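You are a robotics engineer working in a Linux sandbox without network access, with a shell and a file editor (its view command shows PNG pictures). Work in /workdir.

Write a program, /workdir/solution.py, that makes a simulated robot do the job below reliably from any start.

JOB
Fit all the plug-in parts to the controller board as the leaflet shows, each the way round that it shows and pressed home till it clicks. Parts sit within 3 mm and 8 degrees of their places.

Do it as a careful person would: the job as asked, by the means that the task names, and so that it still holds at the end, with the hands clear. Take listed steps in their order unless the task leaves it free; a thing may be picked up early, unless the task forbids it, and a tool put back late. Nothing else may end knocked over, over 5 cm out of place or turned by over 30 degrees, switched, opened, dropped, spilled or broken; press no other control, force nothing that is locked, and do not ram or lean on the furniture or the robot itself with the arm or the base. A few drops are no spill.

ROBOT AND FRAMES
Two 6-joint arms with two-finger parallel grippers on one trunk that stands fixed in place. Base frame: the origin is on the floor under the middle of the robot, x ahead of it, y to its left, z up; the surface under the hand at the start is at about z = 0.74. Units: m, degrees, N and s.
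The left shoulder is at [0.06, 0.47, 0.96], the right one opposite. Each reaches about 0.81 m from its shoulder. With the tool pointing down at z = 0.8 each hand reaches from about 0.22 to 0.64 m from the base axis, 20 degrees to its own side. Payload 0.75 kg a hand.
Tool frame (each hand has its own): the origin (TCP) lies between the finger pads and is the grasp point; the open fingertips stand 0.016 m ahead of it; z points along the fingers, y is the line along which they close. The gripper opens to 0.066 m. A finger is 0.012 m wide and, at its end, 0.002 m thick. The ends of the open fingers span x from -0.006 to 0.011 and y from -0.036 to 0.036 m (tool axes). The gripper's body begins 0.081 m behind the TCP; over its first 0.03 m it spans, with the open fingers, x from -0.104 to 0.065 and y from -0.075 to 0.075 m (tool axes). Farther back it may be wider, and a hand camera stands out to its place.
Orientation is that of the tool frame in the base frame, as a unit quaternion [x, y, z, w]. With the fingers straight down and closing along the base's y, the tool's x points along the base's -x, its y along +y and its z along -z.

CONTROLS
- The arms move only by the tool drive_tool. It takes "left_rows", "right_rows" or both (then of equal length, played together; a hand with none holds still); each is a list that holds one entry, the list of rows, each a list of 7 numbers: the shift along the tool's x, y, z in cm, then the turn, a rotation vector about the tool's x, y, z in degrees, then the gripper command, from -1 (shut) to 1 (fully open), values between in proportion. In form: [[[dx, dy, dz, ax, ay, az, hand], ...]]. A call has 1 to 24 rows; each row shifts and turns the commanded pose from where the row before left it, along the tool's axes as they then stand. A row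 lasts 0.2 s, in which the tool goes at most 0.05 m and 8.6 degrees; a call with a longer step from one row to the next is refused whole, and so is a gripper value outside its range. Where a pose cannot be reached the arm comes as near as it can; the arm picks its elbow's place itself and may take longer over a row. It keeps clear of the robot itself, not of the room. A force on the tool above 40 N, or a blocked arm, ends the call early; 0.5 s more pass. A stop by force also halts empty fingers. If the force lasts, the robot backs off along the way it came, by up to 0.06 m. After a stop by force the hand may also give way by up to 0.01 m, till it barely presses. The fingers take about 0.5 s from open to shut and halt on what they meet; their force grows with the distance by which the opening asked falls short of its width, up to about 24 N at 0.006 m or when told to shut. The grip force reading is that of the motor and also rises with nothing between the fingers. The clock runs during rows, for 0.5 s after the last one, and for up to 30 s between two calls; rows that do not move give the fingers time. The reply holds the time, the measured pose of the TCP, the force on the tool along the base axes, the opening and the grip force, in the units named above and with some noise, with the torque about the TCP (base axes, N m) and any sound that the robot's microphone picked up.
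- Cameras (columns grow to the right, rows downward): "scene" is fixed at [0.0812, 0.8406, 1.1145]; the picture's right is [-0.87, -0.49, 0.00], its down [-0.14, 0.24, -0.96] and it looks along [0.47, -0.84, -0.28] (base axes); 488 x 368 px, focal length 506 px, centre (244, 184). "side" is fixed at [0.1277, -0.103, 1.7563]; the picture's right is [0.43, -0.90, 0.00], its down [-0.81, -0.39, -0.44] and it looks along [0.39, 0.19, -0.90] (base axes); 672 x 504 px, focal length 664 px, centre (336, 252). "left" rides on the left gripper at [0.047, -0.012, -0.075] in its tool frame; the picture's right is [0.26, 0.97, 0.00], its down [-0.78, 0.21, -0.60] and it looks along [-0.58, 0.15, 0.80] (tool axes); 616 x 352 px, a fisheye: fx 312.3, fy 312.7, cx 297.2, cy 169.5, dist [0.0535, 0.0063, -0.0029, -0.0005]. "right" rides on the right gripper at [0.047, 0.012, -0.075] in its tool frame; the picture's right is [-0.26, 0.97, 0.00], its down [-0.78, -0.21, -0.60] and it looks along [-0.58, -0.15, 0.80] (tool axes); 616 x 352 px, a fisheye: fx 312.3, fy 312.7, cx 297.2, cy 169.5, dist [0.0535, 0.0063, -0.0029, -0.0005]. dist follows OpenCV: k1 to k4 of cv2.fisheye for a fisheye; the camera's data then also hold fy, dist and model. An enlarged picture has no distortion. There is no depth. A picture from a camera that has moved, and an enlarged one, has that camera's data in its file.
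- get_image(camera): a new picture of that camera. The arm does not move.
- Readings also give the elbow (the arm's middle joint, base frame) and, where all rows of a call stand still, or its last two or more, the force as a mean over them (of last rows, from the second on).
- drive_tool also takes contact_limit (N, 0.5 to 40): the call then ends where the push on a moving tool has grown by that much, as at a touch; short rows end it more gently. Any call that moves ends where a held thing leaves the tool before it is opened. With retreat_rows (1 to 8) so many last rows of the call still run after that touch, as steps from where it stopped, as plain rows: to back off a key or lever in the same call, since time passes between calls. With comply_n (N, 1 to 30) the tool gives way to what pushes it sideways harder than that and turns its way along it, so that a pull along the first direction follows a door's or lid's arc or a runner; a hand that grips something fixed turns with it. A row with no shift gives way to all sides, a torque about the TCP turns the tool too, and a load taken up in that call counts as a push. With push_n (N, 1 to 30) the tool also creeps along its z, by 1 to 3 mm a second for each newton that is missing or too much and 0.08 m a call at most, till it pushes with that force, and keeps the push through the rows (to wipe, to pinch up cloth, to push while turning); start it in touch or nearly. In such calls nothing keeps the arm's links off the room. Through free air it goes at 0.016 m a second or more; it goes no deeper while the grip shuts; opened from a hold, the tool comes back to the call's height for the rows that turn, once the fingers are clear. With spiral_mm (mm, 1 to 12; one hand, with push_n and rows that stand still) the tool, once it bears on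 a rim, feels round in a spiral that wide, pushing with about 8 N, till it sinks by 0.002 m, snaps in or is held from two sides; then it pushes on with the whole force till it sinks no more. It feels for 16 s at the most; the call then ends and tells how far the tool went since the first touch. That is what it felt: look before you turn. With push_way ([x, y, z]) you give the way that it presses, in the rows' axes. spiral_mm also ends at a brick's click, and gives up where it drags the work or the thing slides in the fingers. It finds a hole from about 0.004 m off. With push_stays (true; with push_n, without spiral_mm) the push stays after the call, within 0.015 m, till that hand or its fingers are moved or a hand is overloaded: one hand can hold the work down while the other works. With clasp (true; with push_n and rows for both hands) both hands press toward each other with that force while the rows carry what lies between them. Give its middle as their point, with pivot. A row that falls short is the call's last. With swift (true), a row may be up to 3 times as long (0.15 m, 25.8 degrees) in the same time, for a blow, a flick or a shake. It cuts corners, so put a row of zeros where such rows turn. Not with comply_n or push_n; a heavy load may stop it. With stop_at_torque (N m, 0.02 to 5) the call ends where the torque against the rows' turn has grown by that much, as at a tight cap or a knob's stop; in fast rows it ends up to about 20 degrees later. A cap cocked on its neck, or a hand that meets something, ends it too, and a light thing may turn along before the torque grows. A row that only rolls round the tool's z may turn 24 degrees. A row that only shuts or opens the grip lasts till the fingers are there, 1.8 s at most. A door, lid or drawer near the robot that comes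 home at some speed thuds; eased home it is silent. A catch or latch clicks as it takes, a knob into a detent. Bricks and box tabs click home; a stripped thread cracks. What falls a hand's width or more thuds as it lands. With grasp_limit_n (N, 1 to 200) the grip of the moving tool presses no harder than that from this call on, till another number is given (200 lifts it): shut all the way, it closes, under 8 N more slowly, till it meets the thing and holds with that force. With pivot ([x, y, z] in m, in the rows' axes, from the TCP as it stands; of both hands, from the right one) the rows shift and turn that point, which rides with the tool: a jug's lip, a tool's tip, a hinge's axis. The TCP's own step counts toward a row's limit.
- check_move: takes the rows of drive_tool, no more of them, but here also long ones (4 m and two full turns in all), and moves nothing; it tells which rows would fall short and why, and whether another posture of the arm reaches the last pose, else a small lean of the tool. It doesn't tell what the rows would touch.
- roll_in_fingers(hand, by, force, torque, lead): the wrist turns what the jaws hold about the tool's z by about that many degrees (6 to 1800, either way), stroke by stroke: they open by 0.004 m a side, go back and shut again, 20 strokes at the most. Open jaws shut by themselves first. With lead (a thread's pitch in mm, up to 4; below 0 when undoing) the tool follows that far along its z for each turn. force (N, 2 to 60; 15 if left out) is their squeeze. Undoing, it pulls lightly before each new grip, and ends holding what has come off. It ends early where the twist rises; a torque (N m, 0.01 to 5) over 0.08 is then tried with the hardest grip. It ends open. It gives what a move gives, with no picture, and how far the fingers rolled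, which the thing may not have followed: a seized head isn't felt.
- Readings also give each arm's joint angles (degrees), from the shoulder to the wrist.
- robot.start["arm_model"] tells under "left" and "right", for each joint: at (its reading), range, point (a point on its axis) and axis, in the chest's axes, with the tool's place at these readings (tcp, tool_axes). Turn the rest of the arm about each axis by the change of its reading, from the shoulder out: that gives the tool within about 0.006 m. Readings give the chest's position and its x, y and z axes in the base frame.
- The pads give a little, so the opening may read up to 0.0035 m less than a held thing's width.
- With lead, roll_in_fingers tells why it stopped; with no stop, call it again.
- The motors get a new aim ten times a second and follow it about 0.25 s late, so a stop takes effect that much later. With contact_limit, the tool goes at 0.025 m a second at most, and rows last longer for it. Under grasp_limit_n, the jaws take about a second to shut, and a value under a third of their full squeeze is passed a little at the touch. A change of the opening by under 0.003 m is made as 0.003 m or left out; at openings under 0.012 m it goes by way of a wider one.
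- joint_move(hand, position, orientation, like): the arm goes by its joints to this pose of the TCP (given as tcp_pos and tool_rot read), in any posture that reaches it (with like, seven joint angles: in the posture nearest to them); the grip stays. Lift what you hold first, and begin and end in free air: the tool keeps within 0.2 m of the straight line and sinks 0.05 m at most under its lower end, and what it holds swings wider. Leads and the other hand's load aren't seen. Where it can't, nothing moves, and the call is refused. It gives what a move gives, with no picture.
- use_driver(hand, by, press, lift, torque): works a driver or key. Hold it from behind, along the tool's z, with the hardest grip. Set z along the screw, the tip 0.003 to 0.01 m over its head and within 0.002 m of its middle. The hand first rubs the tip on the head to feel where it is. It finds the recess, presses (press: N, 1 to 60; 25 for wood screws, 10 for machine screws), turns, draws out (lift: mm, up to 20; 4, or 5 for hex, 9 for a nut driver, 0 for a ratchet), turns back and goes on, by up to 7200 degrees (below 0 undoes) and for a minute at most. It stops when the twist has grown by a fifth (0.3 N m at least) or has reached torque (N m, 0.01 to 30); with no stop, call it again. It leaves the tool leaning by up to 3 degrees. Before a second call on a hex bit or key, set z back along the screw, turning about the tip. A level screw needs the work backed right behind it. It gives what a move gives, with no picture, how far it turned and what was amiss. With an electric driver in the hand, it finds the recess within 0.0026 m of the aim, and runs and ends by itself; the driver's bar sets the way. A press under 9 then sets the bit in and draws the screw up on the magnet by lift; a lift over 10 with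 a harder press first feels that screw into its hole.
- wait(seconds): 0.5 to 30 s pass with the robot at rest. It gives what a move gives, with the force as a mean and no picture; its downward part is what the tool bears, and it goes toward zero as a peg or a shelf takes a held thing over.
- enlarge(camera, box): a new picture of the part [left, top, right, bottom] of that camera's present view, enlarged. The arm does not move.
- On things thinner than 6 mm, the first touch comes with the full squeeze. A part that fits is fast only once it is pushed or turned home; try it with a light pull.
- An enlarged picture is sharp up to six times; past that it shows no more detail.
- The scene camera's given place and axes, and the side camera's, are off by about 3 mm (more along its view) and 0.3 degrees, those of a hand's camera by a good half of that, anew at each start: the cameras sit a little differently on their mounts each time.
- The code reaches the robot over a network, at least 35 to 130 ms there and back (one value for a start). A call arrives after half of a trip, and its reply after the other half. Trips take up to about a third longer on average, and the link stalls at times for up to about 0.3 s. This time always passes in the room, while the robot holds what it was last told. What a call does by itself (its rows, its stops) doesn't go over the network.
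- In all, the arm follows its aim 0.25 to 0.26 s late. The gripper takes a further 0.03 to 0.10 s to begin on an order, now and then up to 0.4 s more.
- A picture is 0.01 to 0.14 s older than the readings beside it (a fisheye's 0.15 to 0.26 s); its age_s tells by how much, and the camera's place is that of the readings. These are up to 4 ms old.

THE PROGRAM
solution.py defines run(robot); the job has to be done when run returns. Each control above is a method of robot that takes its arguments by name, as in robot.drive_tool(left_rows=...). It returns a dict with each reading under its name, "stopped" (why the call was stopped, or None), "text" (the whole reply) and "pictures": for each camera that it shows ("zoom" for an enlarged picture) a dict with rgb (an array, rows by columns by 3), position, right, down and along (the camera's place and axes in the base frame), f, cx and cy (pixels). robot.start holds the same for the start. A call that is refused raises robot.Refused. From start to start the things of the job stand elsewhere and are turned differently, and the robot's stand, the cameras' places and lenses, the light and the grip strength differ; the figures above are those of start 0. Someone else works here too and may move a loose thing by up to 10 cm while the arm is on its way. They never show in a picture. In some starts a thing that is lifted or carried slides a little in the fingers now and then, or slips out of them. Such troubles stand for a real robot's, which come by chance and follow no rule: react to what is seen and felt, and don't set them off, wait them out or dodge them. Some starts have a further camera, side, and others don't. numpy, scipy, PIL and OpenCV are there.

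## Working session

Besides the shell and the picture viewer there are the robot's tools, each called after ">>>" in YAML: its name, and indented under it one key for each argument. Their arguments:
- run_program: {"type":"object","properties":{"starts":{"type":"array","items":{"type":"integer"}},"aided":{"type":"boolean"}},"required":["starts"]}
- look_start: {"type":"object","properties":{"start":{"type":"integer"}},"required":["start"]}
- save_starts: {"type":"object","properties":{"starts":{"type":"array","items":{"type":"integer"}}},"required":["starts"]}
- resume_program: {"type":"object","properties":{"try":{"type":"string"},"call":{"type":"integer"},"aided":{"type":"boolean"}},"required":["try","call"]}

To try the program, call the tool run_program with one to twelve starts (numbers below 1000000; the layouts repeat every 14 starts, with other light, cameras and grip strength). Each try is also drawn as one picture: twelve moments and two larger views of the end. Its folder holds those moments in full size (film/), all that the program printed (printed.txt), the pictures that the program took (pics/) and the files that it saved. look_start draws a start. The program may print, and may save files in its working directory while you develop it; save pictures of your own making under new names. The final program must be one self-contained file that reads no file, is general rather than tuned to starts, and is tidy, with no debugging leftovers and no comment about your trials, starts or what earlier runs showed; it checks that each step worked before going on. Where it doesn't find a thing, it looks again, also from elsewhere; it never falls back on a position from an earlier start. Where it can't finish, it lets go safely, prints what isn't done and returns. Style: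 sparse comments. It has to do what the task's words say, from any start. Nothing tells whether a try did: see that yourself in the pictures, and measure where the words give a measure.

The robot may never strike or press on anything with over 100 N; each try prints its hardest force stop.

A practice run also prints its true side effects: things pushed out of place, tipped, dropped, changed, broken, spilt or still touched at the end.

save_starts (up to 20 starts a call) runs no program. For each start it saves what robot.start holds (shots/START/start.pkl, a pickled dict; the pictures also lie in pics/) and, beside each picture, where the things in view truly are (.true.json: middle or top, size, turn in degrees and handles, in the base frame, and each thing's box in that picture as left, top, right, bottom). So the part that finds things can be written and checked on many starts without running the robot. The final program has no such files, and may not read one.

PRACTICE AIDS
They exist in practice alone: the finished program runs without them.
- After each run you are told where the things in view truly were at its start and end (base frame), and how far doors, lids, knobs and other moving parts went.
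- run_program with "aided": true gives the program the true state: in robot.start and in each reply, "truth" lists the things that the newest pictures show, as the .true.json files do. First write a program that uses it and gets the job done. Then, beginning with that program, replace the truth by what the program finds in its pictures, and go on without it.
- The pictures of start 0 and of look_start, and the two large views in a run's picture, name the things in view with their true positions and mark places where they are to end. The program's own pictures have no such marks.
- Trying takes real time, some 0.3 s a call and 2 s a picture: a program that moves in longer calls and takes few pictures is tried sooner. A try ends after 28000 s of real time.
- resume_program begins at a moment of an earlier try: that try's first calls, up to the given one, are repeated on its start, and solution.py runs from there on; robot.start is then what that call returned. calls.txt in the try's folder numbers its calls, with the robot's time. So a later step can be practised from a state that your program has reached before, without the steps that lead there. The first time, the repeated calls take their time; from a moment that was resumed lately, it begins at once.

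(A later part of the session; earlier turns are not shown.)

View /workdir/tmp/a.png

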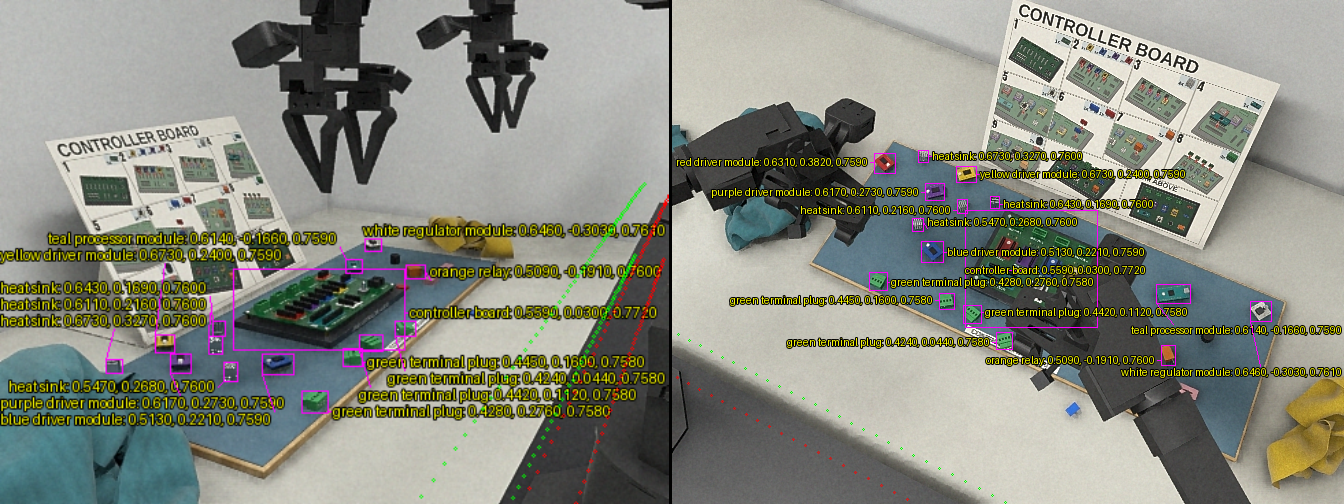

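```bash
cd /workdir && ls && wc -l src/* && cat mk.sh mks.sh && cat src/base.py src/arm.py
```

```text
__pycache__
dev.py
exp
lint.py
mk.sh
mks.sh
mont.py
pics
runs
shots
solution.py
src
start0
sub.py
tmp
   301 src/arm.py
   169 src/base.py
    75 src/hand.py
   432 src/job.py
   103 src/models.py
   268 src/plan.py
   190 src/search.py
   174 src/table.py
   290 src/vision.py
   282 src/work.py
  2284 total
#!/bin/bash
cd /workdir; cat src/base.py src/vision.py src/models.py src/search.py src/hand.py src/arm.py src/plan.py src/table.py src/work.py src/job.py "$@" > /workdir/solution.py && python3 -m py_compile /workdir/solution.py
#!/bin/bash
# mks.sh "[indexes]" [extra]: dev build that fits only these places
cd /workdir; printf "$(cat exp/some.py)\n" "$1" > tmp/some.py; shift; ./mk.sh exp/devlog.py tmp/some.py "$@"
from functools import cache, cached_property, lru_cache, partial
from itertools import pairwise

import cv2
import numpy as np
from scipy.spatial import KDTree
from scipy.spatial.transform import Rotation

RAD = np.pi / 180
X, Y, Z = np.eye(3)


def unit(v):
    v = np.asarray(v, float)
    return v / np.linalg.norm(v)


def cross(a, b):
    return np.stack([a[..., 1] * b[..., 2] - a[..., 2] * b[..., 1], a[..., 2] * b[..., 0] - a[..., 0] * b[..., 2],
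                     a[..., 0] * b[..., 1] - a[..., 1] * b[..., 0]], -1)


def dot(a, b):
    return np.einsum('...i,...i->...', a, b)


def units(a):
    return a / (np.sqrt(dot(a, a))[..., None] + 1e-12)


def rot(v):
    return cv2.Rodrigues(np.asarray(v, float))[0]


def rotvec(R):
    return Rotation.from_matrix(R[:3, :3]).as_rotvec()


def frame(R=None, p=None):
    R, p = np.eye(3) if R is None else R, np.zeros(3) if p is None else np.asarray(p)
    T = np.zeros(np.broadcast_shapes(R.shape[:-2], p.shape[:-1]) + (4, 4))
    T[..., :3, :3], T[..., :3, 3], T[..., 3, 3] = R, p, 1
    return T


def inv(T):
    R = np.swapaxes(T[..., :3, :3], -1, -2)
    return frame(R, -dot(R, T[..., None, :3, 3]))


def apply(T, pts):
    """Points through a pose; a stack of poses gives a stack of results."""
    pts = np.asarray(pts, float)
    return pts @ np.swapaxes(T[..., :3, :3], -1, -2) + (T[..., None, :3, 3] if pts.ndim > 1 else T[..., :3, 3])


def shifted(T, d):
    return frame(None, d) @ T


def about(k, a):
    """Turns about the axis k, for one angle or an array of them."""
    R = np.zeros(np.shape(a) + (3, 3))
    i, j = (k + 1) % 3, (k + 2) % 3
    R[..., k, k], R[..., i, i], R[..., j, j], R[..., j, i], R[..., i, j] = 1, np.cos(a), np.cos(a), np.sin(a), -np.sin(a)
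    return R


rx, ry, rz = (partial(about, k) for k in range(3))


def ramp(x):
    return np.clip(x, 0, 1)


def combinations(*values):
    return [g.ravel() for g in np.meshgrid(*values, indexing='ij')]


def wrap(a):
    return (a + np.pi) % (2 * np.pi) - np.pi


def blend(A, B, t):
    R = A[:3, :3] @ rot(t * rotvec(A[:3, :3].T @ B[:3, :3]))
    return frame(R, A[:3, 3] + t * (B[:3, 3] - A[:3, 3]))


def twist(x, pivot):
    turn = rot(x[3:])
    return frame(turn, pivot + x[:3] - turn @ pivot)


def gap(A, B):
    return np.linalg.norm(A[:3, 3] - B[:3, 3]), np.linalg.norm(rotvec(A[:3, :3].T @ B[:3, :3]))


class Chain:
    """Kinematics of one arm; q is waist, shoulder, elbow, forearm roll, wrist pitch, wrist roll."""
    USED = [0, 1, 3, 4, 5, 6]
    TOOL = ry(np.pi / 2)

    def __init__(self, model, chest):
        pts, axes = np.array(model['point']), np.array(model['axis'])
        mirror = np.sign(axes[0][2])
        self.signs = np.array([mirror, 1, 1, mirror, 1, mirror])
        self.limits = np.array(model['range'])[self.USED] * RAD
        self.shoulder = pts[1] + chest
        self.stand, self.offset = np.eye(4), np.zeros(6)
        upper = pts[3] - pts[1]
        self.l1 = np.linalg.norm(upper)
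        self.l2 = np.linalg.norm(pts[5] - pts[3])
        self.l3 = np.linalg.norm(np.array(model['tcp']) - pts[5])
        self.bend = np.arccos(upper[2] / self.l1) - model['at'][1] * RAD

    def links(self, q):
        a = np.moveaxis(q * self.signs, -1, 0)
        R1 = rz(a[0])
        elbow = self.shoulder + self.l1 * (R1 @ ry(a[1] + self.bend))[..., 2]
        R3 = R1 @ ry(a[1] + a[2] - np.pi / 2)
        wrist = elbow + self.l2 * R3[..., 0]
        R = R3 @ rx(a[3]) @ ry(a[4]) @ rx(a[5]) @ self.TOOL
        return apply(self.stand, elbow), apply(self.stand, wrist), self.stand @ frame(R, wrist + self.l3 * R[..., 2])

    def fk(self, q):
        return self.links(q)[2]

    def solve(self, T):
        """Postures for one tool pose or a stack of them, and the strain of each (inf: out of reach)."""
        T = inv(self.stand) @ T
        w = T[..., :3, 3] - self.l3 * T[..., :3, 2] - self.shoulder
        span = np.linalg.norm(w, axis=-1)
        d = np.clip(span, 0.1, self.l1 + self.l2 - 1e-5)
        waist = np.arctan2(w[..., 1], w[..., 0])
        drop = np.arctan2(np.hypot(w[..., 0], w[..., 1]), w[..., 2])
        upper = drop - np.arccos((self.l1 ** 2 + d * d - self.l2 ** 2) / (2 * self.l1 * d))
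        fore = drop + np.arccos((self.l2 ** 2 + d * d - self.l1 ** 2) / (2 * self.l2 * d))
        M = np.swapaxes(rz(waist) @ ry(fore - np.pi / 2), -1, -2) @ T[..., :3, :3] @ self.TOOL.T
        q = np.stack([waist, upper - self.bend, fore - upper + self.bend, np.arctan2(M[..., 1, 0], -M[..., 2, 0]),
                      np.arccos(np.clip(M[..., 0, 0], -1, 1)), np.arctan2(M[..., 0, 1], M[..., 0, 2])], -1) * self.signs
        slack = np.minimum(q - self.offset - self.limits[:, 0], self.limits[:, 1] - q + self.offset) / RAD
        others = np.delete(slack, 1, -1).min(-1)
        stretch = 1 - (self.l1 + self.l2 - span) / 0.055
        strain = 2 * ramp(stretch) ** 3 + 3 * ramp(1 - slack[..., 1] / 9) ** 2 + 2 * ramp(1 - others / 16) ** 2 + \
            3 * ramp(1 - q[..., 4] / (32 * RAD)) ** 2
        ok = (stretch < 0.955) & (span > 0.2) & (others > 5) & (slack[..., 1] > 0) & (q[..., 4] > 9 * RAD)
        return q, np.where(ok, strain, np.inf)

    def ik(self, T):
        return self.solve(T)[0]

    def axes(self, q):
        """Each joint's axis, and a point on it."""
        a = q * self.signs
        elbow, wrist, T = self.links(q)
        R1 = rz(a[0])
        R4 = R1 @ ry(a[1] + a[2] - np.pi / 2) @ rx(a[3])
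        axes = np.array([Z, R1[:, 1], R1[:, 1], R4[:, 0], R4[:, 1], T[:3, 2]]) * self.signs[:, None]
        return axes, np.array([self.shoulder, self.shoulder, elbow, wrist, wrist, wrist]), T

    def jacobian(self, q):
        axes, points, T = self.axes(q)
        return np.vstack([cross(axes, T[:3, 3] - points).T, axes.T])

    def load(self, q):
        """Rough torque of the arm's own weight on each joint."""
        axes, p, T = self.axes(q)
        masses = ((0.8, 0.3 * p[1] + 0.7 * p[2], 2), (0.75, 0.45 * p[2] + 0.55 * p[3], 3), (0.95, apply(T, [-0.01, 0, -0.115]), 6))
        return sum(m * -9.81 * cross(axes, c - p)[:, 2] * (np.arange(6) < n) for m, c, n in masses)


# ---------------------------------------------------------------- the arms

def camera_pose(pic):
    u, _, v = np.linalg.svd(np.stack([pic['right'], pic['down'], pic['along']], 1))
    return frame(u @ v, pic['position'])


def lever(r):
    """Maps a twist about a point to the twist about the point r away from it."""
    A = np.eye(6)
    A[:3, 3:] = np.cross(np.eye(3), r).T
    return A


class Setback(Exception):
    """A step did not work out."""


def pointing(azimuth, tilt, roll=0.0):
    """Tool axes that point down, tilted toward the azimuth, with the camera on the low side."""
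    return rz(azimuth) @ ry(np.pi - tilt) @ rz(roll)


class Arm:
    """One arm. Joint vectors are true angles; what the motors read lies off by the offset."""
    STIFFNESS = np.array([360, 270, 230, 110, 300, 20.0])

    def __init__(self, robot, name):
        self.robot, self.name = robot, name
        self.chain, self.motors = (Chain(robot.start['arm_model'][name], np.array(robot.start['chest position'])) for _ in range(2))
        self.side, self.offset, self.skew = np.sign(self.chain.shoulder[1]), self.chain.offset, np.eye(4)
        self.grip, self.sounds, self.load, self.adrift = 1.0, [], np.zeros((0, 3)), False
        self.lag = np.array([[0, 0, .28, 0], [0, .12, .25, .05], [0, .17, .18, .04], [0, .5, .15, 0], [0, .1, .2, 0], [0, 0, .25, 0]]) * RAD
        self.lag_doubt = np.array([np.diag([.1, s, .15, s / 2]) ** 2 for s in (0, .05, .08, .6, .6, .6)]) * RAD ** 2
        self.read(robot.start)
        self.aim = self.reading.copy()
        self.lens = robot.start['pictures'][name]
        self.mount = inv(self.told) @ camera_pose(self.lens)
        self.eye = self.mount[:3, 3]
        self.home = self.chain.ik(frame(pointing(-0.5 * self.side, 0.0), [0.3, 0.36 * self.side, 0.97]))

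    def read(self, reply):
        self.reply = reply
        self.sounds += [reply['heard']] if reply.get('heard') else []
        self.reading = np.array(self.value('joint angles'))[Chain.USED] * RAD
        self.told = blend(frame(Rotation.from_quat(self.value('tool_rot')).as_matrix()), self.motors.fk(self.reading), 0.6)
        self.note(self.value('tcp_pos'))

    def note(self, tcp):
        self.told[:3, 3] = tcp
        fine = self.motors.ik(self.told)
        if np.abs(fine - self.reading).max() < RAD:
            self.reading = fine

    def value(self, key):
        return self.reply[self.name + '_' + key]

    @property
    def q(self):
        return self.reading + self.offset

    @property
    def pose(self):
        return self.chain.fk(self.q)

    @property
    def width(self):
        return self.value('gripper_width')

    @property
    def widest(self):
        return max(self.width, 0.033 * (self.grip + 1))

    def lag_terms(self, q, way, torque=0.0):
        load = self.chain.load(q)
        return np.stack([np.ones(6), load, -way, -way * np.abs(load - torque)], 1)

    def aim_for(self, q, way, torque=0.0):
        """Where the motors must aim for the joints to come to rest at q, having moved that way against that torque."""
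        return q - self.offset - dot(self.lag, self.lag_terms(q, way, torque)) + torque / self.STIFFNESS

    def call(self, control, **arguments):
        try:
            return getattr(self.robot, control)(**arguments)
        except self.robot.Refused as refusal:
            raise Setback('%s was refused: %s' % (control, refusal)) from refusal

    def learn_lag(self, way):
        terms = self.lag_terms(self.q, way)
        for j in np.flatnonzero(np.abs(way) > 0.99):
            P, f = self.lag_doubt[j], terms[j]
            gain = P @ f / (f @ P @ f + (0.15 * RAD) ** 2)
            self.lag[j] += gain * np.clip(self.reading[j] - self.aim[j] - self.lag[j] @ f, -RAD, RAD)
            self.lag_doubt[j] = P - np.outer(gain, f @ P) + np.diag([(0.03 * RAD) ** 2, 0, 0, 0])

    def play(self, aims):
        """Send the motors through these aims, a row each. False if the robot stopped on the way."""
        aims = np.clip(aims, *self.motors.limits.T)
        rows, at = [], self.motors.fk(self.aim)
        for to in self.motors.fk(aims):
            d, a = gap(at, to)
            n = int(max(d / 0.048, a / (8.4 * RAD))) + 1
            for U in [blend(at, to, (i + 1) / n) for i in range(n)]:
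                step = inv(at) @ U
                rows.append([*(step[:3, 3] * 100).tolist(), *(rotvec(step) / RAD).tolist(), self.grip])
                at = U
        self.aim = aims[-1]
        for k in range(0, len(rows), 24):
            self.read(self.call('drive_tool', **{self.name + '_rows': [rows[k:k + 24]]}))
            if self.reply['stopped']:
                self.aim, self.adrift = self.reading.copy(), True
                return False
        return True

    def jump(self, q):
        """A move by the joints, which also ties the commanded pose to a known one."""
        aim = self.aim_for(q, np.zeros(6))
        T = self.motors.fk(aim)
        self.read(self.call('joint_move', hand=self.name, position=T[:3, 3].tolist(), like=np.insert(aim / RAD, 2, 0).tolist(),
                            orientation=Rotation.from_matrix(T[:3, :3]).as_quat().tolist()))
        self.adrift = bool(self.reply['stopped'])
        self.aim = self.reading.copy() if self.adrift else aim

    def follow(self, path, rest=1):
        """Go through the postures, a row each, with the aims set ahead by the joints' friction."""
        way, last, run, aims = np.zeros(6), self.q, np.zeros(6), []
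        for q in path:
            step = q - last
            moves = np.abs(step) > 0.04 * RAD
            run = np.where(moves, np.where(np.sign(step) == way, run + step, step), run)
            way, last = np.where(moves, np.sign(step), way), np.where(moves, q, last)
            aims.append(self.aim_for(q, way))
        if not self.play(aims + aims[-1:] * rest):
            raise Setback('the %s arm was stopped' % self.name)
        if rest and np.abs(self.q - path[-1]).max() < 1.2 * RAD and self.aim[1] < self.motors.limits[1, 1]:
            self.learn_lag(way * (np.abs(run) > 1.2 * RAD))

    def sweep(self, a, b):
        """Postures between a and b, spaced to suit a row."""
        poses = self.chain.fk(np.linspace(a, b, 7))
        longest = 6 * np.max([gap(A, B) for A, B in pairwise(poses)], 0)
        n = int(max(longest[0] / 0.04, longest[1] / (7.5 * RAD), np.abs(b - a).max() / (12 * RAD))) + 1
        return list(np.linspace(a, b, n + 1)[1:])

    def straight(self, A, B, step):
        d, a = gap(A, B)
        n = int(max(d / step, a / (6 * RAD))) + 1
        return [self.chain.ik(blend(A, B, (i + 1) / n)) for i in range(n)]

    def line(self, T, step=0.01, rest=1):
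        path = self.straight(self.pose, T, step)
        if np.abs(np.diff([self.q] + path, axis=0)).max() > 30 * RAD:
            raise Setback('no straight way for the %s arm' % self.name)
        self.follow(path, rest)

    def settle(self, T, within, tries=4):
        """Correct the fingertips' place until it is that near; gives what is left of the miss."""
        bias = np.zeros(3)
        for k in range(tries + 1):
            miss = apply(self.pose, TIP) - apply(T, TIP)
            if np.linalg.norm(miss) < within or k == tries:
                return np.linalg.norm(miss)
            bias = np.clip(bias - 0.5 * miss * (k > 0), -0.003, 0.003)
            self.follow([self.chain.ik(shifted(T, bias))])

    def bearing(self, point):
        """The ways outward, sideways and up at a point, as rows."""
        outward = unit((point - self.chain.shoulder) * (X + Y))
        return np.array([outward, np.cross(Z, outward), Z])

    def come_down(self, T, point, bias):
        """Come down to T the same way again and again, each time set off against the miss, till the point stands true."""
        ways = self.bearing(point)
        steps = np.array([(0, 2, 3), (0, 2, 6), (0, 0, 6), (0, 0, 4), (0, 0, 2), (0, 0, 0)]) / 1000 @ ways
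        for k in range(8):
            self.follow(self.chain.ik(shifted(twist(bias, point) @ T, steps)))
            miss = np.r_[apply(self.pose @ inv(T), point) - point, rotvec(self.pose @ inv(T))]
            note('  down', f1(ways @ miss[:3] * 1e3), 'rot', f1(ways @ miss[3:] / RAD), 'bias', f1(ways @ bias[:3] * 1e3), f1(ways @ bias[3:] / RAD))
            if np.all(np.abs(np.r_[ways @ miss[:3] * 1000, miss[3:] / RAD]) < np.array([0.5, 0.3, 1.2, 1.2, 1.2, 0.6]) * (1 + k / 8)):
                break
            most = np.repeat([0.004, RAD], 3)
            bias[:] = np.clip(bias - miss * np.repeat([max(0.85 ** (2 * k + 1), 0.5), 0.5], 3), -most, most)

    def bear_down(self, T, force, point, heading):
        """Aim so that the tool, held up at T on its way along the heading, pushes straight down on the point."""
        q = self.chain.ik(T)
        J = self.chain.jacobian(q)
        torque = J.T @ np.concatenate([-force * Z, np.cross(point - T[:3, 3], -force * Z)])
        way = np.linalg.lstsq(J, np.r_[heading, 0, 0, 0], rcond=None)[0]
        aim = self.aim_for(q, np.clip(4 * way / np.abs(way).max(), -1, 1), torque)
        return self.play([(self.aim + aim) / 2, aim, aim])

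    def ease(self):
        """Take the push off."""
        self.play(np.linspace(self.aim, self.aim_for(self.q, np.zeros(6)), 5)[1:])

    def set_jaws(self, opening):
        self.grip = float(np.clip(opening / 0.033 - 1, -1, 1))

    def work_jaws(self, opening):
        self.set_jaws(opening)
        self.play([self.aim] * 3)

    def look(self, point, radius):
        """An enlarged picture from the hand's camera of what lies round the point."""
        c = apply(inv(self.pose @ self.skew @ self.mount), point)
        aside, lens = np.hypot(c[0], c[1]) + 1e-9, self.lens
        angle = np.arctan2(aside, c[2])
        size = np.array(lens['rgb'].shape[1::-1])
        half = int(np.clip(lens['f'] * np.arctan(radius / np.linalg.norm(c)), 52, 150))
        centre = np.array([lens['cx'], lens['cy']]) + lens['f'] * angle * (1 + lens['dist'][0] * angle ** 2) * c[:2] / aside
        centre = np.clip(centre, half, size - half).astype(int)
        pic = self.call('enlarge', camera=self.name, box=[*(centre - half).tolist(), *(centre + half).tolist()])['pictures']['zoom']
        self.note(pic['position'] - self.told[:3, :3] @ self.eye)
        mount = inv(self.motors.fk(self.reading)) @ camera_pose(pic)
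        view = View(pic['rgb'], pic['f'], pic['cx'] - 0.5, pic['cy'] - 0.5, self.pose @ self.skew @ mount)
        view.arm, view.reading, view.mount = self, self.reading, mount
        return view


class Press:
    """Bears down on a point that rides with the tool, and steers it onto the upright through a goal."""

    def __init__(self, arm, point, goal, bias=0.0):
        self.arm, self.point, self.goal, self.ways = arm, apply(inv(arm.pose), point), goal, arm.bearing(goal)
        self.home, self.bias, self.last = shifted(arm.pose, goal - point), bias + np.zeros(3), np.ones(3)
        self.stopped = False
        arm.sounds.clear()

    @property
    def miss(self):
        return apply(self.arm.pose, self.point) - self.goal

    @property
    def clicked(self):
        return 'snap' in self.arm.sounds

    def off(self, aside=0.0):
        return (self.miss - aside) * (X + Y)

    def step(self, force, aside=0.0, gain=0.4):
        miss, off = self.miss, self.off(aside)
        stuck = np.linalg.norm(miss - self.last) < 0.00015
        self.bias = np.clip(self.bias - gain * off * (1 + stuck * 0.0008 / (np.linalg.norm(off) + 0.0002)), -0.003, 0.003)
        self.last = miss
        T = shifted(self.home, aside + self.bias + max(miss[2] - 0.002, 0) * Z)
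        self.stopped = not self.arm.bear_down(T, force, self.goal, -off - 0.002 * Z)
        note('  step', force, 'to', f1(self.radial(aside + 0 * miss)[:2]), 'bias', f1(self.radial(self.bias)[:2]), 'miss', f1(self.radial(self.miss)), 'F', f1(self.radial(self.arm.value('ft_force')) / 1e3), 'rot', f1(rotvec(self.arm.pose @ inv(self.home)) / RAD), 'sh %.1f' % (self.arm.aim[1] / RAD))


class Calibration:
    """Works out the joints' offsets, the cameras' seats and the robot's stand from sightings of the board."""
    ARM = np.concatenate([np.array([1.2, .6, .6, 3, 1.5, 2.5]) * RAD, [.0018] * 3, [.2 * RAD] * 3])
    STAND = np.array([.015, .015, .003, .4 * RAD, .4 * RAD, 4 * RAD])
    NOISE = np.diag([2e-4] * 3 + [.06 * RAD] * 3) ** 2

    def __init__(self, arms, board):
        self.arms, self.board = arms, board
        self.x, self.sightings = np.zeros(30), []
        self.stiff = np.diag(np.concatenate([self.STAND, self.ARM, self.ARM]) ** -2.0)
        self.doubt = np.linalg.inv(self.stiff)

    def terms(self, arm, reading):
        """The tool's pose, and how the unknowns shift the seen board against the true one."""
        k = 6 + 12 * self.arms.index(arm)
        tool, middle = arm.chain.fk(reading + arm.offset), apply(self.board, BOARD.middle)
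        J = np.zeros((6, 30))
        J[:, :6] = np.eye(6)
        J[:, k:k + 6] = lever(middle - tool[:3, 3]) @ arm.chain.jacobian(reading + arm.offset)
        J[:, k + 6:k + 12] = lever(middle - apply(tool, arm.eye)) @ np.kron(np.eye(2), tool[:3, :3])
        A = lever(middle - tool[:3, 3])
        return tool, J, A @ self.NOISE @ A.T

    def move_board(self, T):
        self.sightings = [(arm, reading, seen @ inv(self.board) @ T, cov) for arm, reading, seen, cov in self.sightings]
        self.board = T

    def spread(self, view):
        _, J, noise = self.terms(view.arm, view.reading)
        return np.linalg.cholesky(J @ self.doubt @ J.T + 4 * noise)

    def add(self, view, T, covariance):
        self.sightings.append((view.arm, view.reading, view.mount @ inv(view.pose) @ T, covariance))
        for _ in range(3 if len(self.sightings) < 12 else 1):
            H, g = self.stiff.copy(), -self.stiff @ self.x
            for arm, reading, seen, cov in self.sightings[:16] + self.sightings[16:][-40:]:
                tool, J, noise = self.terms(arm, reading)
                U = tool @ arm.skew @ seen
                miss = np.concatenate([apply(U, BOARD.middle) - apply(self.board, BOARD.middle), rotvec(U @ inv(self.board))])
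                W = np.linalg.inv(cov + noise)
                if seen is not self.sightings[-1][2]:
                    W = W / max(1, np.sqrt(miss @ W @ miss) / 4)
                H += J.T @ W @ J
                g -= J.T @ W @ miss
            self.doubt = np.linalg.inv(H)
            self.x += self.doubt @ g
            for arm, x in zip(self.arms, self.x[6:].reshape(2, 12)):
                arm.offset[:], arm.skew = x[:6], twist(x[6:], arm.eye)
                arm.chain.stand = twist(self.x[:6], apply(self.board, BOARD.middle))
```

```bash
cd /workdir && cat src/job.py
```

```text
# ---------------------------------------------------------------- the job

class Job(Workplace):
    PATIENCE = 14

    def __init__(self, robot):
        super().__init__(robot)
        self.place = self.route = None
        self.holder = self.held = self.span = None
        self.strikes, self.luck = 0, np.random.default_rng(0)

    @property
    def shape(self):
        return SHAPES[self.place.kind]

    @property
    def part(self):
        return self.holder.pose @ self.held

    def tool_for(self, pose, rise=0.0):
        return shifted(pose @ inv(self.held), rise * Z)

    def hold(self, arm, pose):
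        self.holder, self.held = arm, inv(arm.pose) @ pose
        arm.load = apply(self.held, self.shape.hull)

    def let_go(self, arm, opening):
        arm.work_jaws(opening)
        arm.load = arm.load[:0]
        if arm is self.holder:
            self.holder = None

    def close_on(self, arm, pose, width):
        arm.work_jaws(0)
        arm.play([arm.aim])
        note('grip', width * 1e3, arm.width * 1e3)
        if not -0.0045 < arm.width - width < 0.003 or arm.width < 0.001:
            arm.work_jaws(opened(width))
            raise Setback('the fingers did not close on it')
        middle = apply(inv(arm.pose) @ pose, self.route.grasps.pinches[0].middle)
        self.hold(arm, shifted(pose, -middle[1] * arm.pose[:3, 1]))
        self.span, self.strikes = width, 0

    def see_held(self, views, others=()):
        """Measure how the part lies in the fingers; False if the pictures don't tell."""
        kind, tool, middle = self.place.kind, self.holder.pose, apply(self.part, self.shape.middle)
        others = self.hands() + list(others)
        spread = loose(0.003, 8) if len(views) > 1 else across(middle - views[0].eye, 0.003, 6)
        seen = Sighting(views, kind, self.part, spread, others).refined()
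        if seen.score < 0.65:
            slid = [twist(np.r_[shift * tool[:3, 2], turn * RAD * tool[:3, 1]], apply(tool, TIP)) @ self.part
                    for shift in (0, 0.004) for turn in (0, -15, 15, -32, 32)]
            seen = best_of([Sighting(views, kind, T, spread, others) for T in slid], 2)
        if len(views) > 1:
            if seen.score < 0.55:
                seen = max(seen, locate(views, kind, middle, middle[2], others), key=lambda s: s.evidence)
            seen = seen.or_turned(0.04)
        pose = self.place.nearest(seen.pose, self.part)
        trace('held', views, [(self.shape, pose)], seen.edges, seen.score, int(seen.evidence), rel(self.part, pose), 'w', self.holder.width * 1e3, prior=self.part, part=kind, hands=[(a.pose, a.width, a.side) for a in self.arms], board=self.cal.board)
        if seen.score > 0.4:
            self.hold(self.holder, pose)
        return seen.score > 0.4

    def glance(self):
        return self.see_held([self.holder.look(apply(self.part, self.shape.middle), 0.034)])

    def whims(self):
        """After failures, other grasps get their chance."""
        groups = self.route.grasps.group
        return self.luck.random(groups.max() + 1)[groups] * min(self.place.failures, 4) * 0.6

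    def choose_pick(self, seen, shadow):
        """The arm, the part's turn, the grasp and the jaws' width for the cheapest way from where the part lies to its place."""
        route, g, turns, whims, options = self.route, self.route.grasps, self.place.turns, self.whims(), []
        for wary, thorough, enough in ((True, False, 3), (False, False, 3.5), (True, True, 5), (False, True, np.inf)):
            heights = self.with_board(self.chart.heights(wary, shadow))
            if 'fuse' in seen.kind and seen.pose[2, 2] > 0.9 and seen.middle[2] < MAT_TOP + 0.02:
                heights.add_shape(SHAPES['stand'], shifted(seen.pose, -0.002 * Z))
            for arm in self.arms:
                costs = route.costs(arm, seen.pose @ turns, g.tools, opened(g.width), heights)
                cost, i = route.first_grasp(arm, costs.min(0) + whims, thorough)
                options.append((cost + 1.5 * (not wary), arm, turns[costs[:, i].argmin()], g.tools[i], g.width[i]))
            best = min(options, key=lambda o: o[0])
            note('pick', *['%s %.1f' % (o[1].name, o[0]) for o in options[-2:]])
            if best[0] < enough + 0.5 * self.place.failures:
                return best[1:]
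        raise Setback('no way to take it')

    def pick(self, seen):
        shadow = self.chart.shadow(seen)
        arm, turn, grasp, width = self.choose_pick(seen, shadow)
        seen.pose = seen.pose @ turn
        tool = seen.pose @ grasp
        up = unit(Z - tool[2, 1] * tool[:3, 1])
        note('grasp', arm.name, width * 1e3, 'tilt', np.arccos(-tool[2, 2]) / RAD, 'in part', np.arccos(-grasp[2, 2]) / RAD, 'up', f1(seen.pose[2, :3]), 'q', f1(arm.chain.ik(tool) / RAD))
        self.hints = [seen.middle]
        arm.set_jaws(opened(width, 0.022))
        self.go_alone(arm, shifted(tool, 0.04 * Z - 0.01 * tool[:3, 2]))
        arm.line(shifted(tool, 0.024 * up), 0.01, 2)
        view = arm.look(seen.middle, 0.04)
        again = Sighting([view], seen.kind, seen.pose, across(seen.middle - view.eye, 0.002, 0.15), self.hands() + seen.others).refined()
        trace('hover', view, [(self.shape, again.pose)], again.edges, again.score, rel(seen.pose, again.pose))
        if again.score < 0.55 * seen.score and self.place.failures % 3 < 2:
            raise Setback('it is no longer there')
        pose = self.place.nearest(again.pose, seen.pose) if again.score > 0.55 * seen.score else seen.pose
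        tool = pose @ grasp
        arm.set_jaws(opened(width))
        arm.line(shifted(tool, 0.014 * up), 0.005, 2)
        arm.line(shifted(tool, 0.0007 * up), 0.004, 2)
        miss = arm.settle(tool, 0.001)
        note('settled', miss * 1e3, rel(tool, arm.pose))
        if miss > 0.003:
            raise Setback('the fingers did not get to it')
        self.close_on(arm, pose, width)
        arm.line(shifted(arm.pose, 0.045 * Z), 0.008, 2)
        if arm.pose[2, 3] < tool[2, 3] + 0.015 or not self.glance():
            arm.line(tool, 0.008, 2)
            self.let_go(arm, opened(width))
            raise Setback('it did not come up as it should')
        self.chart.merit[shadow], self.hints = 0, []
        self.take_stock()

    def hand_over(self, pose, grasp, width):
        giver, taker = self.holder, self.other(self.holder)
        self.go_alone(giver, pose)
        giver.settle(pose, 0.003, 1)
        expected = self.part
        taker.set_jaws(opened(width))
        self.travel(taker, taker.chain.ik(expected @ grasp @ frame(None, -0.06 * Z)))
        taker.line(expected @ grasp @ frame(None, -0.028 * Z), 0.01, 2)
        views = [arm.look(apply(expected, self.shape.middle), 0.04) for arm in (giver, taker)]
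        if not self.see_held(views):
            raise Setback('it cannot be made out in the fingers')
        part, (off, turned) = self.part, gap(expected, self.part)
        if off > 0.006 or turned > 12 * RAD:
            taker.line(taker.pose @ frame(None, -0.04 * Z))
            return
        middle = apply(part, self.shape.middle)
        again = Sighting(views[1:], self.place.kind, part, across(middle - views[1].eye, 0.001, 0.15), self.hands(), (1, 1, 0), 400)
        note('offer', again.score, rel(part, again.pose))
        part = again.pose if again.score > 0.5 else part
        taker.line(part @ grasp @ frame(None, -0.01 * Z), 0.005, 1)
        taker.line(part @ grasp, 0.004, 2)
        miss = taker.settle(part @ grasp, 0.001)
        note('settled', miss * 1e3, rel(part @ grasp, taker.pose))
        giver_opening = opened(self.span, 0.006)
        self.close_on(taker, part, width)
        self.let_go(giver, giver_opening)
        giver.line(giver.pose @ frame(None, -0.06 * Z), 0.008)
        self.park(giver)
        taker.play([taker.aim])
        self.glance()

    def bring(self):
        """Take the held part on toward its place: into it, into the other hand, or to a stop on the table."""
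        route, place = self.route, self.place
        for passes in range(5):
            state = self.holder, self.held, self.span
            direct, turn = route.seat_for(*state)
            direct -= place.regrips
            note('direct', self.holder.name, direct)
            if direct > 3.5:
                (stop, pose), (over, plan) = route.stop_for(*state), route.handover(*state, self.whims())
                note('stop', stop, 'across', over)
                if over < min(direct, stop) and passes < 3:
                    self.hand_over(*plan)
                    continue
                if stop < direct or direct == np.inf:
                    place.regrips += 1
                    return self.put_down(pose if stop < np.inf else None)
            if self.insert(self.seat(place) @ turn):
                return
        raise Setback('it does not lie well in the fingers')

    def post_watcher(self):
        """Bring the free hand's camera to where it sees the held part across the holder's line of sight."""
        point = apply(self.part, self.shape.middle)
        own, others = unit(point - apply(self.holder.pose, self.holder.eye)), self.fixtures()
        others = [(hand_shape(self.span, self.holder.side), self.holder.pose)] + others[:1] + \
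            [(shape, T) for shape, T in others[1:] if np.linalg.norm(T[:3, 3] - point) < 0.07]
        pts = apply(self.part, self.shape.middle + np.stack(combinations(*np.outer(self.shape.size, [-0.5, 0, 0.5])), 1))

        def ray_cost(rays):
            bins, index = np.unique(np.round(rays * 6), axis=0, return_inverse=True)
            hidden = np.array([1 - in_sight(point - 0.18 * unit(ray), pts, others).mean() for ray in bins])
            return 6 * hidden[index.ravel()] + 5 * (rays @ own) ** 2 + ((np.arcsin(-rays[:, 2]) / RAD - 40) / 25) ** 2

        self.take_viewpoint(self.other(self.holder), point, 0.15, ray_cost)

    def gauge(self):
        """Measure the held part against the board, with both cameras."""
        point = apply(self.part, self.shape.middle * [1, 1, 0]) - 0.004 * Z
        views = [arm.look(point, 0.047) for arm in (self.holder, self.other(self.holder))]
        self.tie(views, self.hands() + self.fixtures()[1:] + [(self.shape, self.part)])
        if not self.see_held(views, self.fixtures()):
            raise Setback('it cannot be made out in the fingers')

    def lie(self, pose):
        """How a part lies to its seat: its foot's distance from the seat's upright, its height, tilt and turn (degrees)."""
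        T = inv(self.seat(self.place))
        T = self.place.nearest(T @ pose, np.eye(4))
        turn = rotvec(T) / RAD
        return np.hypot(*T[:2, 3]), T[2, 3], np.hypot(*turn[:2]), abs(turn[2])

    def has_entered(self, pose):
        off, height, tilt, turn = self.lie(pose)
        return off < 0.0013 and height < max(self.place.depth - 0.0012, 0.0022) and tilt < 9 and turn < 5

    def land(self, seat, aside, bias):
        """Set the part on the socket's rim and drag it outward under a light push; gives the push, if it sank or stands true."""
        arm, depth = self.holder, self.place.depth
        above = shifted(self.tool_for(seat, depth + 0.0017), aside)
        arm.come_down(above, (above @ self.held)[:3, 3], bias)
        press = Press(arm, self.part[:3, 3], seat[:3, 3])
        press.bias = press.ways[0] * (press.ways[0] @ bias[:3])
        for k in range(5):
            press.step(7, aside, 0.5 * (k > 0))
            outward, sideways, _ = press.ways @ press.off(aside)
            if press.clicked or press.miss[2] < depth - 0.001 or press.miss[2] < depth + 0.0008 and np.hypot(outward, sideways) < 0.0004:
                return press
            if press.stopped or abs(sideways) > 0.0006 or outward > 0.0006:
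                break
        arm.ease()
        return None

    def drive_in(self, seat, aside):
        """Bring the part's foot into the socket and push it home; True if it clicked."""
        bias = np.zeros(6)
        press = next(filter(None, (self.land(seat, aside, bias) for _ in range(4))), None)
        if press is None:
            return False
        for force in (11, 15, 19, 23, 27, 30):
            if press.clicked or press.stopped or press.miss[2] < -0.002 or force > 15 and not self.has_entered(self.part):
                break
            press.step(force, aside * (force < 15))
        self.holder.ease()
        return press.clicked

    def insert(self, seat):
        """Put the held part into its socket and let go. False if it turns out to lie otherwise in the fingers than planned."""
        arm, place = self.holder, self.place
        self.go_alone(arm, self.tool_for(seat, place.depth + 0.04))
        note('insert', arm.name, 'tilt', np.arccos(-arm.pose[2, 2]) / RAD, 'q', f1(arm.chain.ik(seat @ inv(self.held)) / RAD))
        arm.line(self.tool_for(seat, place.depth + 0.013), 0.01, 2)
        self.post_watcher()
        for attempt in range(4):
            before = self.held
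            self.gauge()
            off, turned = gap(before, self.held)
            if turned > 40 * RAD or not self.route.fits(arm, seat, self.held, self.span):
                arm.line(shifted(arm.pose, 0.03 * Z))
                return False
            if off < 0.004 and turned < 8 * RAD:
                place.clicked = self.drive_in(seat, self.luck.normal(0, 0.0003 * min(attempt + self.strikes, 2), 3) * (X + Y))
                if not place.clicked:
                    self.gauge()
                note('after', place.clicked, rel(seat, self.part))
                if place.clicked or self.has_entered(self.part):
                    return self.release()
                arm.line(shifted(arm.pose, 0.008 * Z), 0.004, 0)
            arm.line(self.tool_for(seat, place.depth + 0.01), 0.005, 2)
        raise Setback('it does not go in')

    def release(self):
        arm, place = self.holder, self.place
        self.let_go(arm, opened(self.span, 0.005))
        place.filled, place.pokes = True, 0
        arm.line(shifted(arm.pose, 0.035 * Z), 0.008, 2)
        self.take_stock()
        if place.clicked:
            view = self.other(arm).look(apply(self.seat(place), self.shape.middle), 0.047)
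            self.register(view, self.hands() + self.fixtures()[1:])
            place.done = self.sits(place, view)
        self.park(self.other(arm))
        return True

    def sits(self, place, view):
        """Whether the picture shows the part at its seat."""
        seat = shifted(self.seat(place), 0.0004 * Z)
        seen = Sighting([view], place.kind, seat, across(seat[:3, 3] - view.eye, 0.001, 0.3), self.hands() + self.fixtures(place), (2, 1, 0), 300)
        trace('sits', view, [(SHAPES[place.kind], seen.pose)], seen.edges, seen.score, rel(seat, seen.pose))
        return seen.edges > 0.35 and gap(seat, seen.pose)[0] < 0.0015

    def examine(self):
        """A sighting of the part that was left at the place, from three sides, if it is there."""
        place, seat = self.place, self.seat(self.place)
        point, others = apply(seat, self.shape.middle), self.fixtures(place)
        views = self.look_aslant(point, 30 * place.pokes) + [self.look_at(point, 0.14, 0.05, 10)]
        self.tie(views, self.fixtures()[1:])
        seen = best_of([Sighting(views, place.kind, shifted(seat, h * Z), loose(0.002, 6), others) for h in (0, 0.003, 0.006)], 2)
        trace('examine', views, [(self.shape, seen.pose)], seen.edges, seen.score, rel(seat, seen.pose))
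        return seen if seen.score > 0.55 else self.identify(views, place.kind, point + 0.003 * Z, others)

    def poke(self, seen):
        """Press the part home with the shut fingertips."""
        top, home = apply(self.place.nearest(seen.pose, self.seat(self.place)), self.place.top), apply(self.seat(self.place), self.place.top)
        arm, tool = pressing_pose(self.arms, home, self.heights)
        note('poke', arm.name, 'tilt', np.arccos(-tool[2, 2]) / RAD, 'q', f1(arm.chain.ik(tool) / RAD))
        start = shifted(tool, top - home + 0.004 * Z)
        arm.set_jaws(0)
        self.go_alone(arm, shifted(start, 0.03 * Z))
        arm.line(start, 0.008, 2)
        arm.settle(start, 0.001, 2)
        press = Press(arm, apply(arm.pose @ inv(tool), home), home)
        press.step(7, (top - home) * (X + Y), 0)
        for force in (11, 15, 19, 23, 27, 30, 33, 36, 50)[:7 + self.place.pokes]:
            if press.clicked or press.stopped or np.linalg.norm(press.off()) > 0.006:
                break
            press.step(force)
        arm.ease()
        arm.line(shifted(arm.pose, 0.035 * Z), 0.01)
        self.place.clicked |= press.clicked
        self.place.pokes += 1

    def finish(self):
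        """See to a part that was left at its place: press it home, or take it up again."""
        place, seen = self.place, self.examine()
        if seen:
            off, height, tilt, turn = self.lie(seen.pose)
            near = max(off, abs(height)) / 0.001, max(tilt, turn) / 3
            if place.clicked and max(near) < 2.6 or place.pokes > 2 and max(near) < 1.2:
                place.done = True
                return
            if self.has_entered(seen.pose) and place.pokes < 3:
                self.poke(seen)
                return
        place.filled = place.clicked = False
        place.failures += 1
        place.trouble = 'it did not stay straight in its socket'
        self.take_stock()
        self.route = Route(self.arms, place, self.cal.board, self.heights)
        if seen:
            self.pick(seen)
        else:
            self.search_board(place.kind)

    def free_spot(self):
        """A pose for the held part on a free spot of the mat, whichever way up."""
        arm, hull = self.holder, apply(self.held, self.shape.hull)
        x, y, aside, tilt, roll = combinations(np.arange(-0.09, 0.06, 0.03), np.arange(0.05, 0.33, 0.03) * arm.side,
                                               np.arange(-90, 91, 45) * RAD, np.arange(0, 50, 15) * RAD, np.arange(0, 360, 45) * RAD)
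        axes, spots = pointing(aside - 0.5 * arm.side, tilt, roll), apply(self.chart.mat, np.stack([x, y, 0 * x], 1))
        lowest = (axes[:, 2] @ np.concatenate([hull, finger_points(0.04) + 0.002 * Z]).T).min(1)
        tools = frame(axes, spots - np.outer(lowest, Z))
        cost = pose_costs(arm, tools, opened(self.span), self.heights) - 2 * (axes @ self.held[:3, 2])[:, 2]
        return tools[np.argmin(cost + 100 * (self.heights.at(spots, 30) - MAT_TOP))] @ self.held

    def put_down(self, pose=None):
        arm, pose = self.holder, self.free_spot() if pose is None else pose
        self.go_alone(arm, self.tool_for(pose, 0.035))
        before = self.held
        if self.glance() and gap(before, self.held)[1] > 10 * RAD:
            pose = self.free_spot()
            self.go_alone(arm, self.tool_for(pose, 0.035))
        arm.line(self.tool_for(pose, 0.006), 0.008, 2)
        arm.line(self.tool_for(pose, -0.0015), 0.002, 2)
        note('down', rel(pose, self.part))
        arm.ease()
        self.hints = [apply(self.part, self.shape.middle)]
        self.let_go(arm, opened(self.span))
        arm.line(shifted(arm.pose, 0.04 * Z), 0.008)

    def recover(self):
        """After a setback: take the push off, get clear, and look for the part if it has left the fingers."""
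        fell = None
        self.strikes += 1
        for arm in sorted(self.arms, key=lambda arm: arm is self.holder):
            arm.ease()
            if arm is self.holder and arm.width < 0.4 * self.span:
                fell = np.r_[self.part[:2, 3], MAT_TOP]
                self.let_go(arm, opened(self.span))
            if np.abs(arm.q - arm.home).max() > 8 * RAD:
                way = -arm.pose[:3, 2] if self.holder is self.other(arm) else Z
                arm.play(arm.straight(arm.pose, shifted(arm.pose, 0.05 * way), 0.008))
        self.park(self.came_last)
        if self.board_lost:
            self.check_board()
        if fell is not None:
            note('FELL', f1(fell * 1e3))
            self.scan(fell)
            self.take_stock()
            if np.linalg.norm(fell - self.cal.board[:3, 3]) < 0.22:
                self.search_board(self.place.kind)

    def advance(self):
        if self.place.filled:
            return self.finish()
        self.route = Route(self.arms, self.place, self.cal.board, self.heights)
        if self.holder is None:
            self.pick(self.find(self.place.kind))
        if self.strikes > 1:
            return self.put_down()
        return self.bring()

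    def fill(self, place):
        self.place, self.hints, shaken = place, [], False
        while not place.done and place.failures + place.regrips < self.PATIENCE:
            try:
                if shaken:
                    self.recover()
                shaken = False
                self.advance()
            except Setback as trouble:
                note('SETBACK', trouble)
                place.trouble, shaken = str(trouble), True
                place.failures += self.PATIENCE if isinstance(trouble, Missing) else 1
        if shaken:
            self.recover()
        if self.holder:
            self.put_down()

    def work(self):
        self.get_bearings()
        for place in self.places:
            note('=====', place.kind, 'cpu', time.process_time(), 'MB', MB())
            if place.under is None or place.under.done:
                self.fill(place)
        for arm in self.arms:
            self.park(arm)


def run(robot):
    job = Job(robot)
    try:
        job.work()
    except Setback as trouble:
        print('Stopped:', trouble)
    for place in job.places:
        if not place.done:
            print('Not done: %s (%s)' % (place.kind, place.trouble))
```

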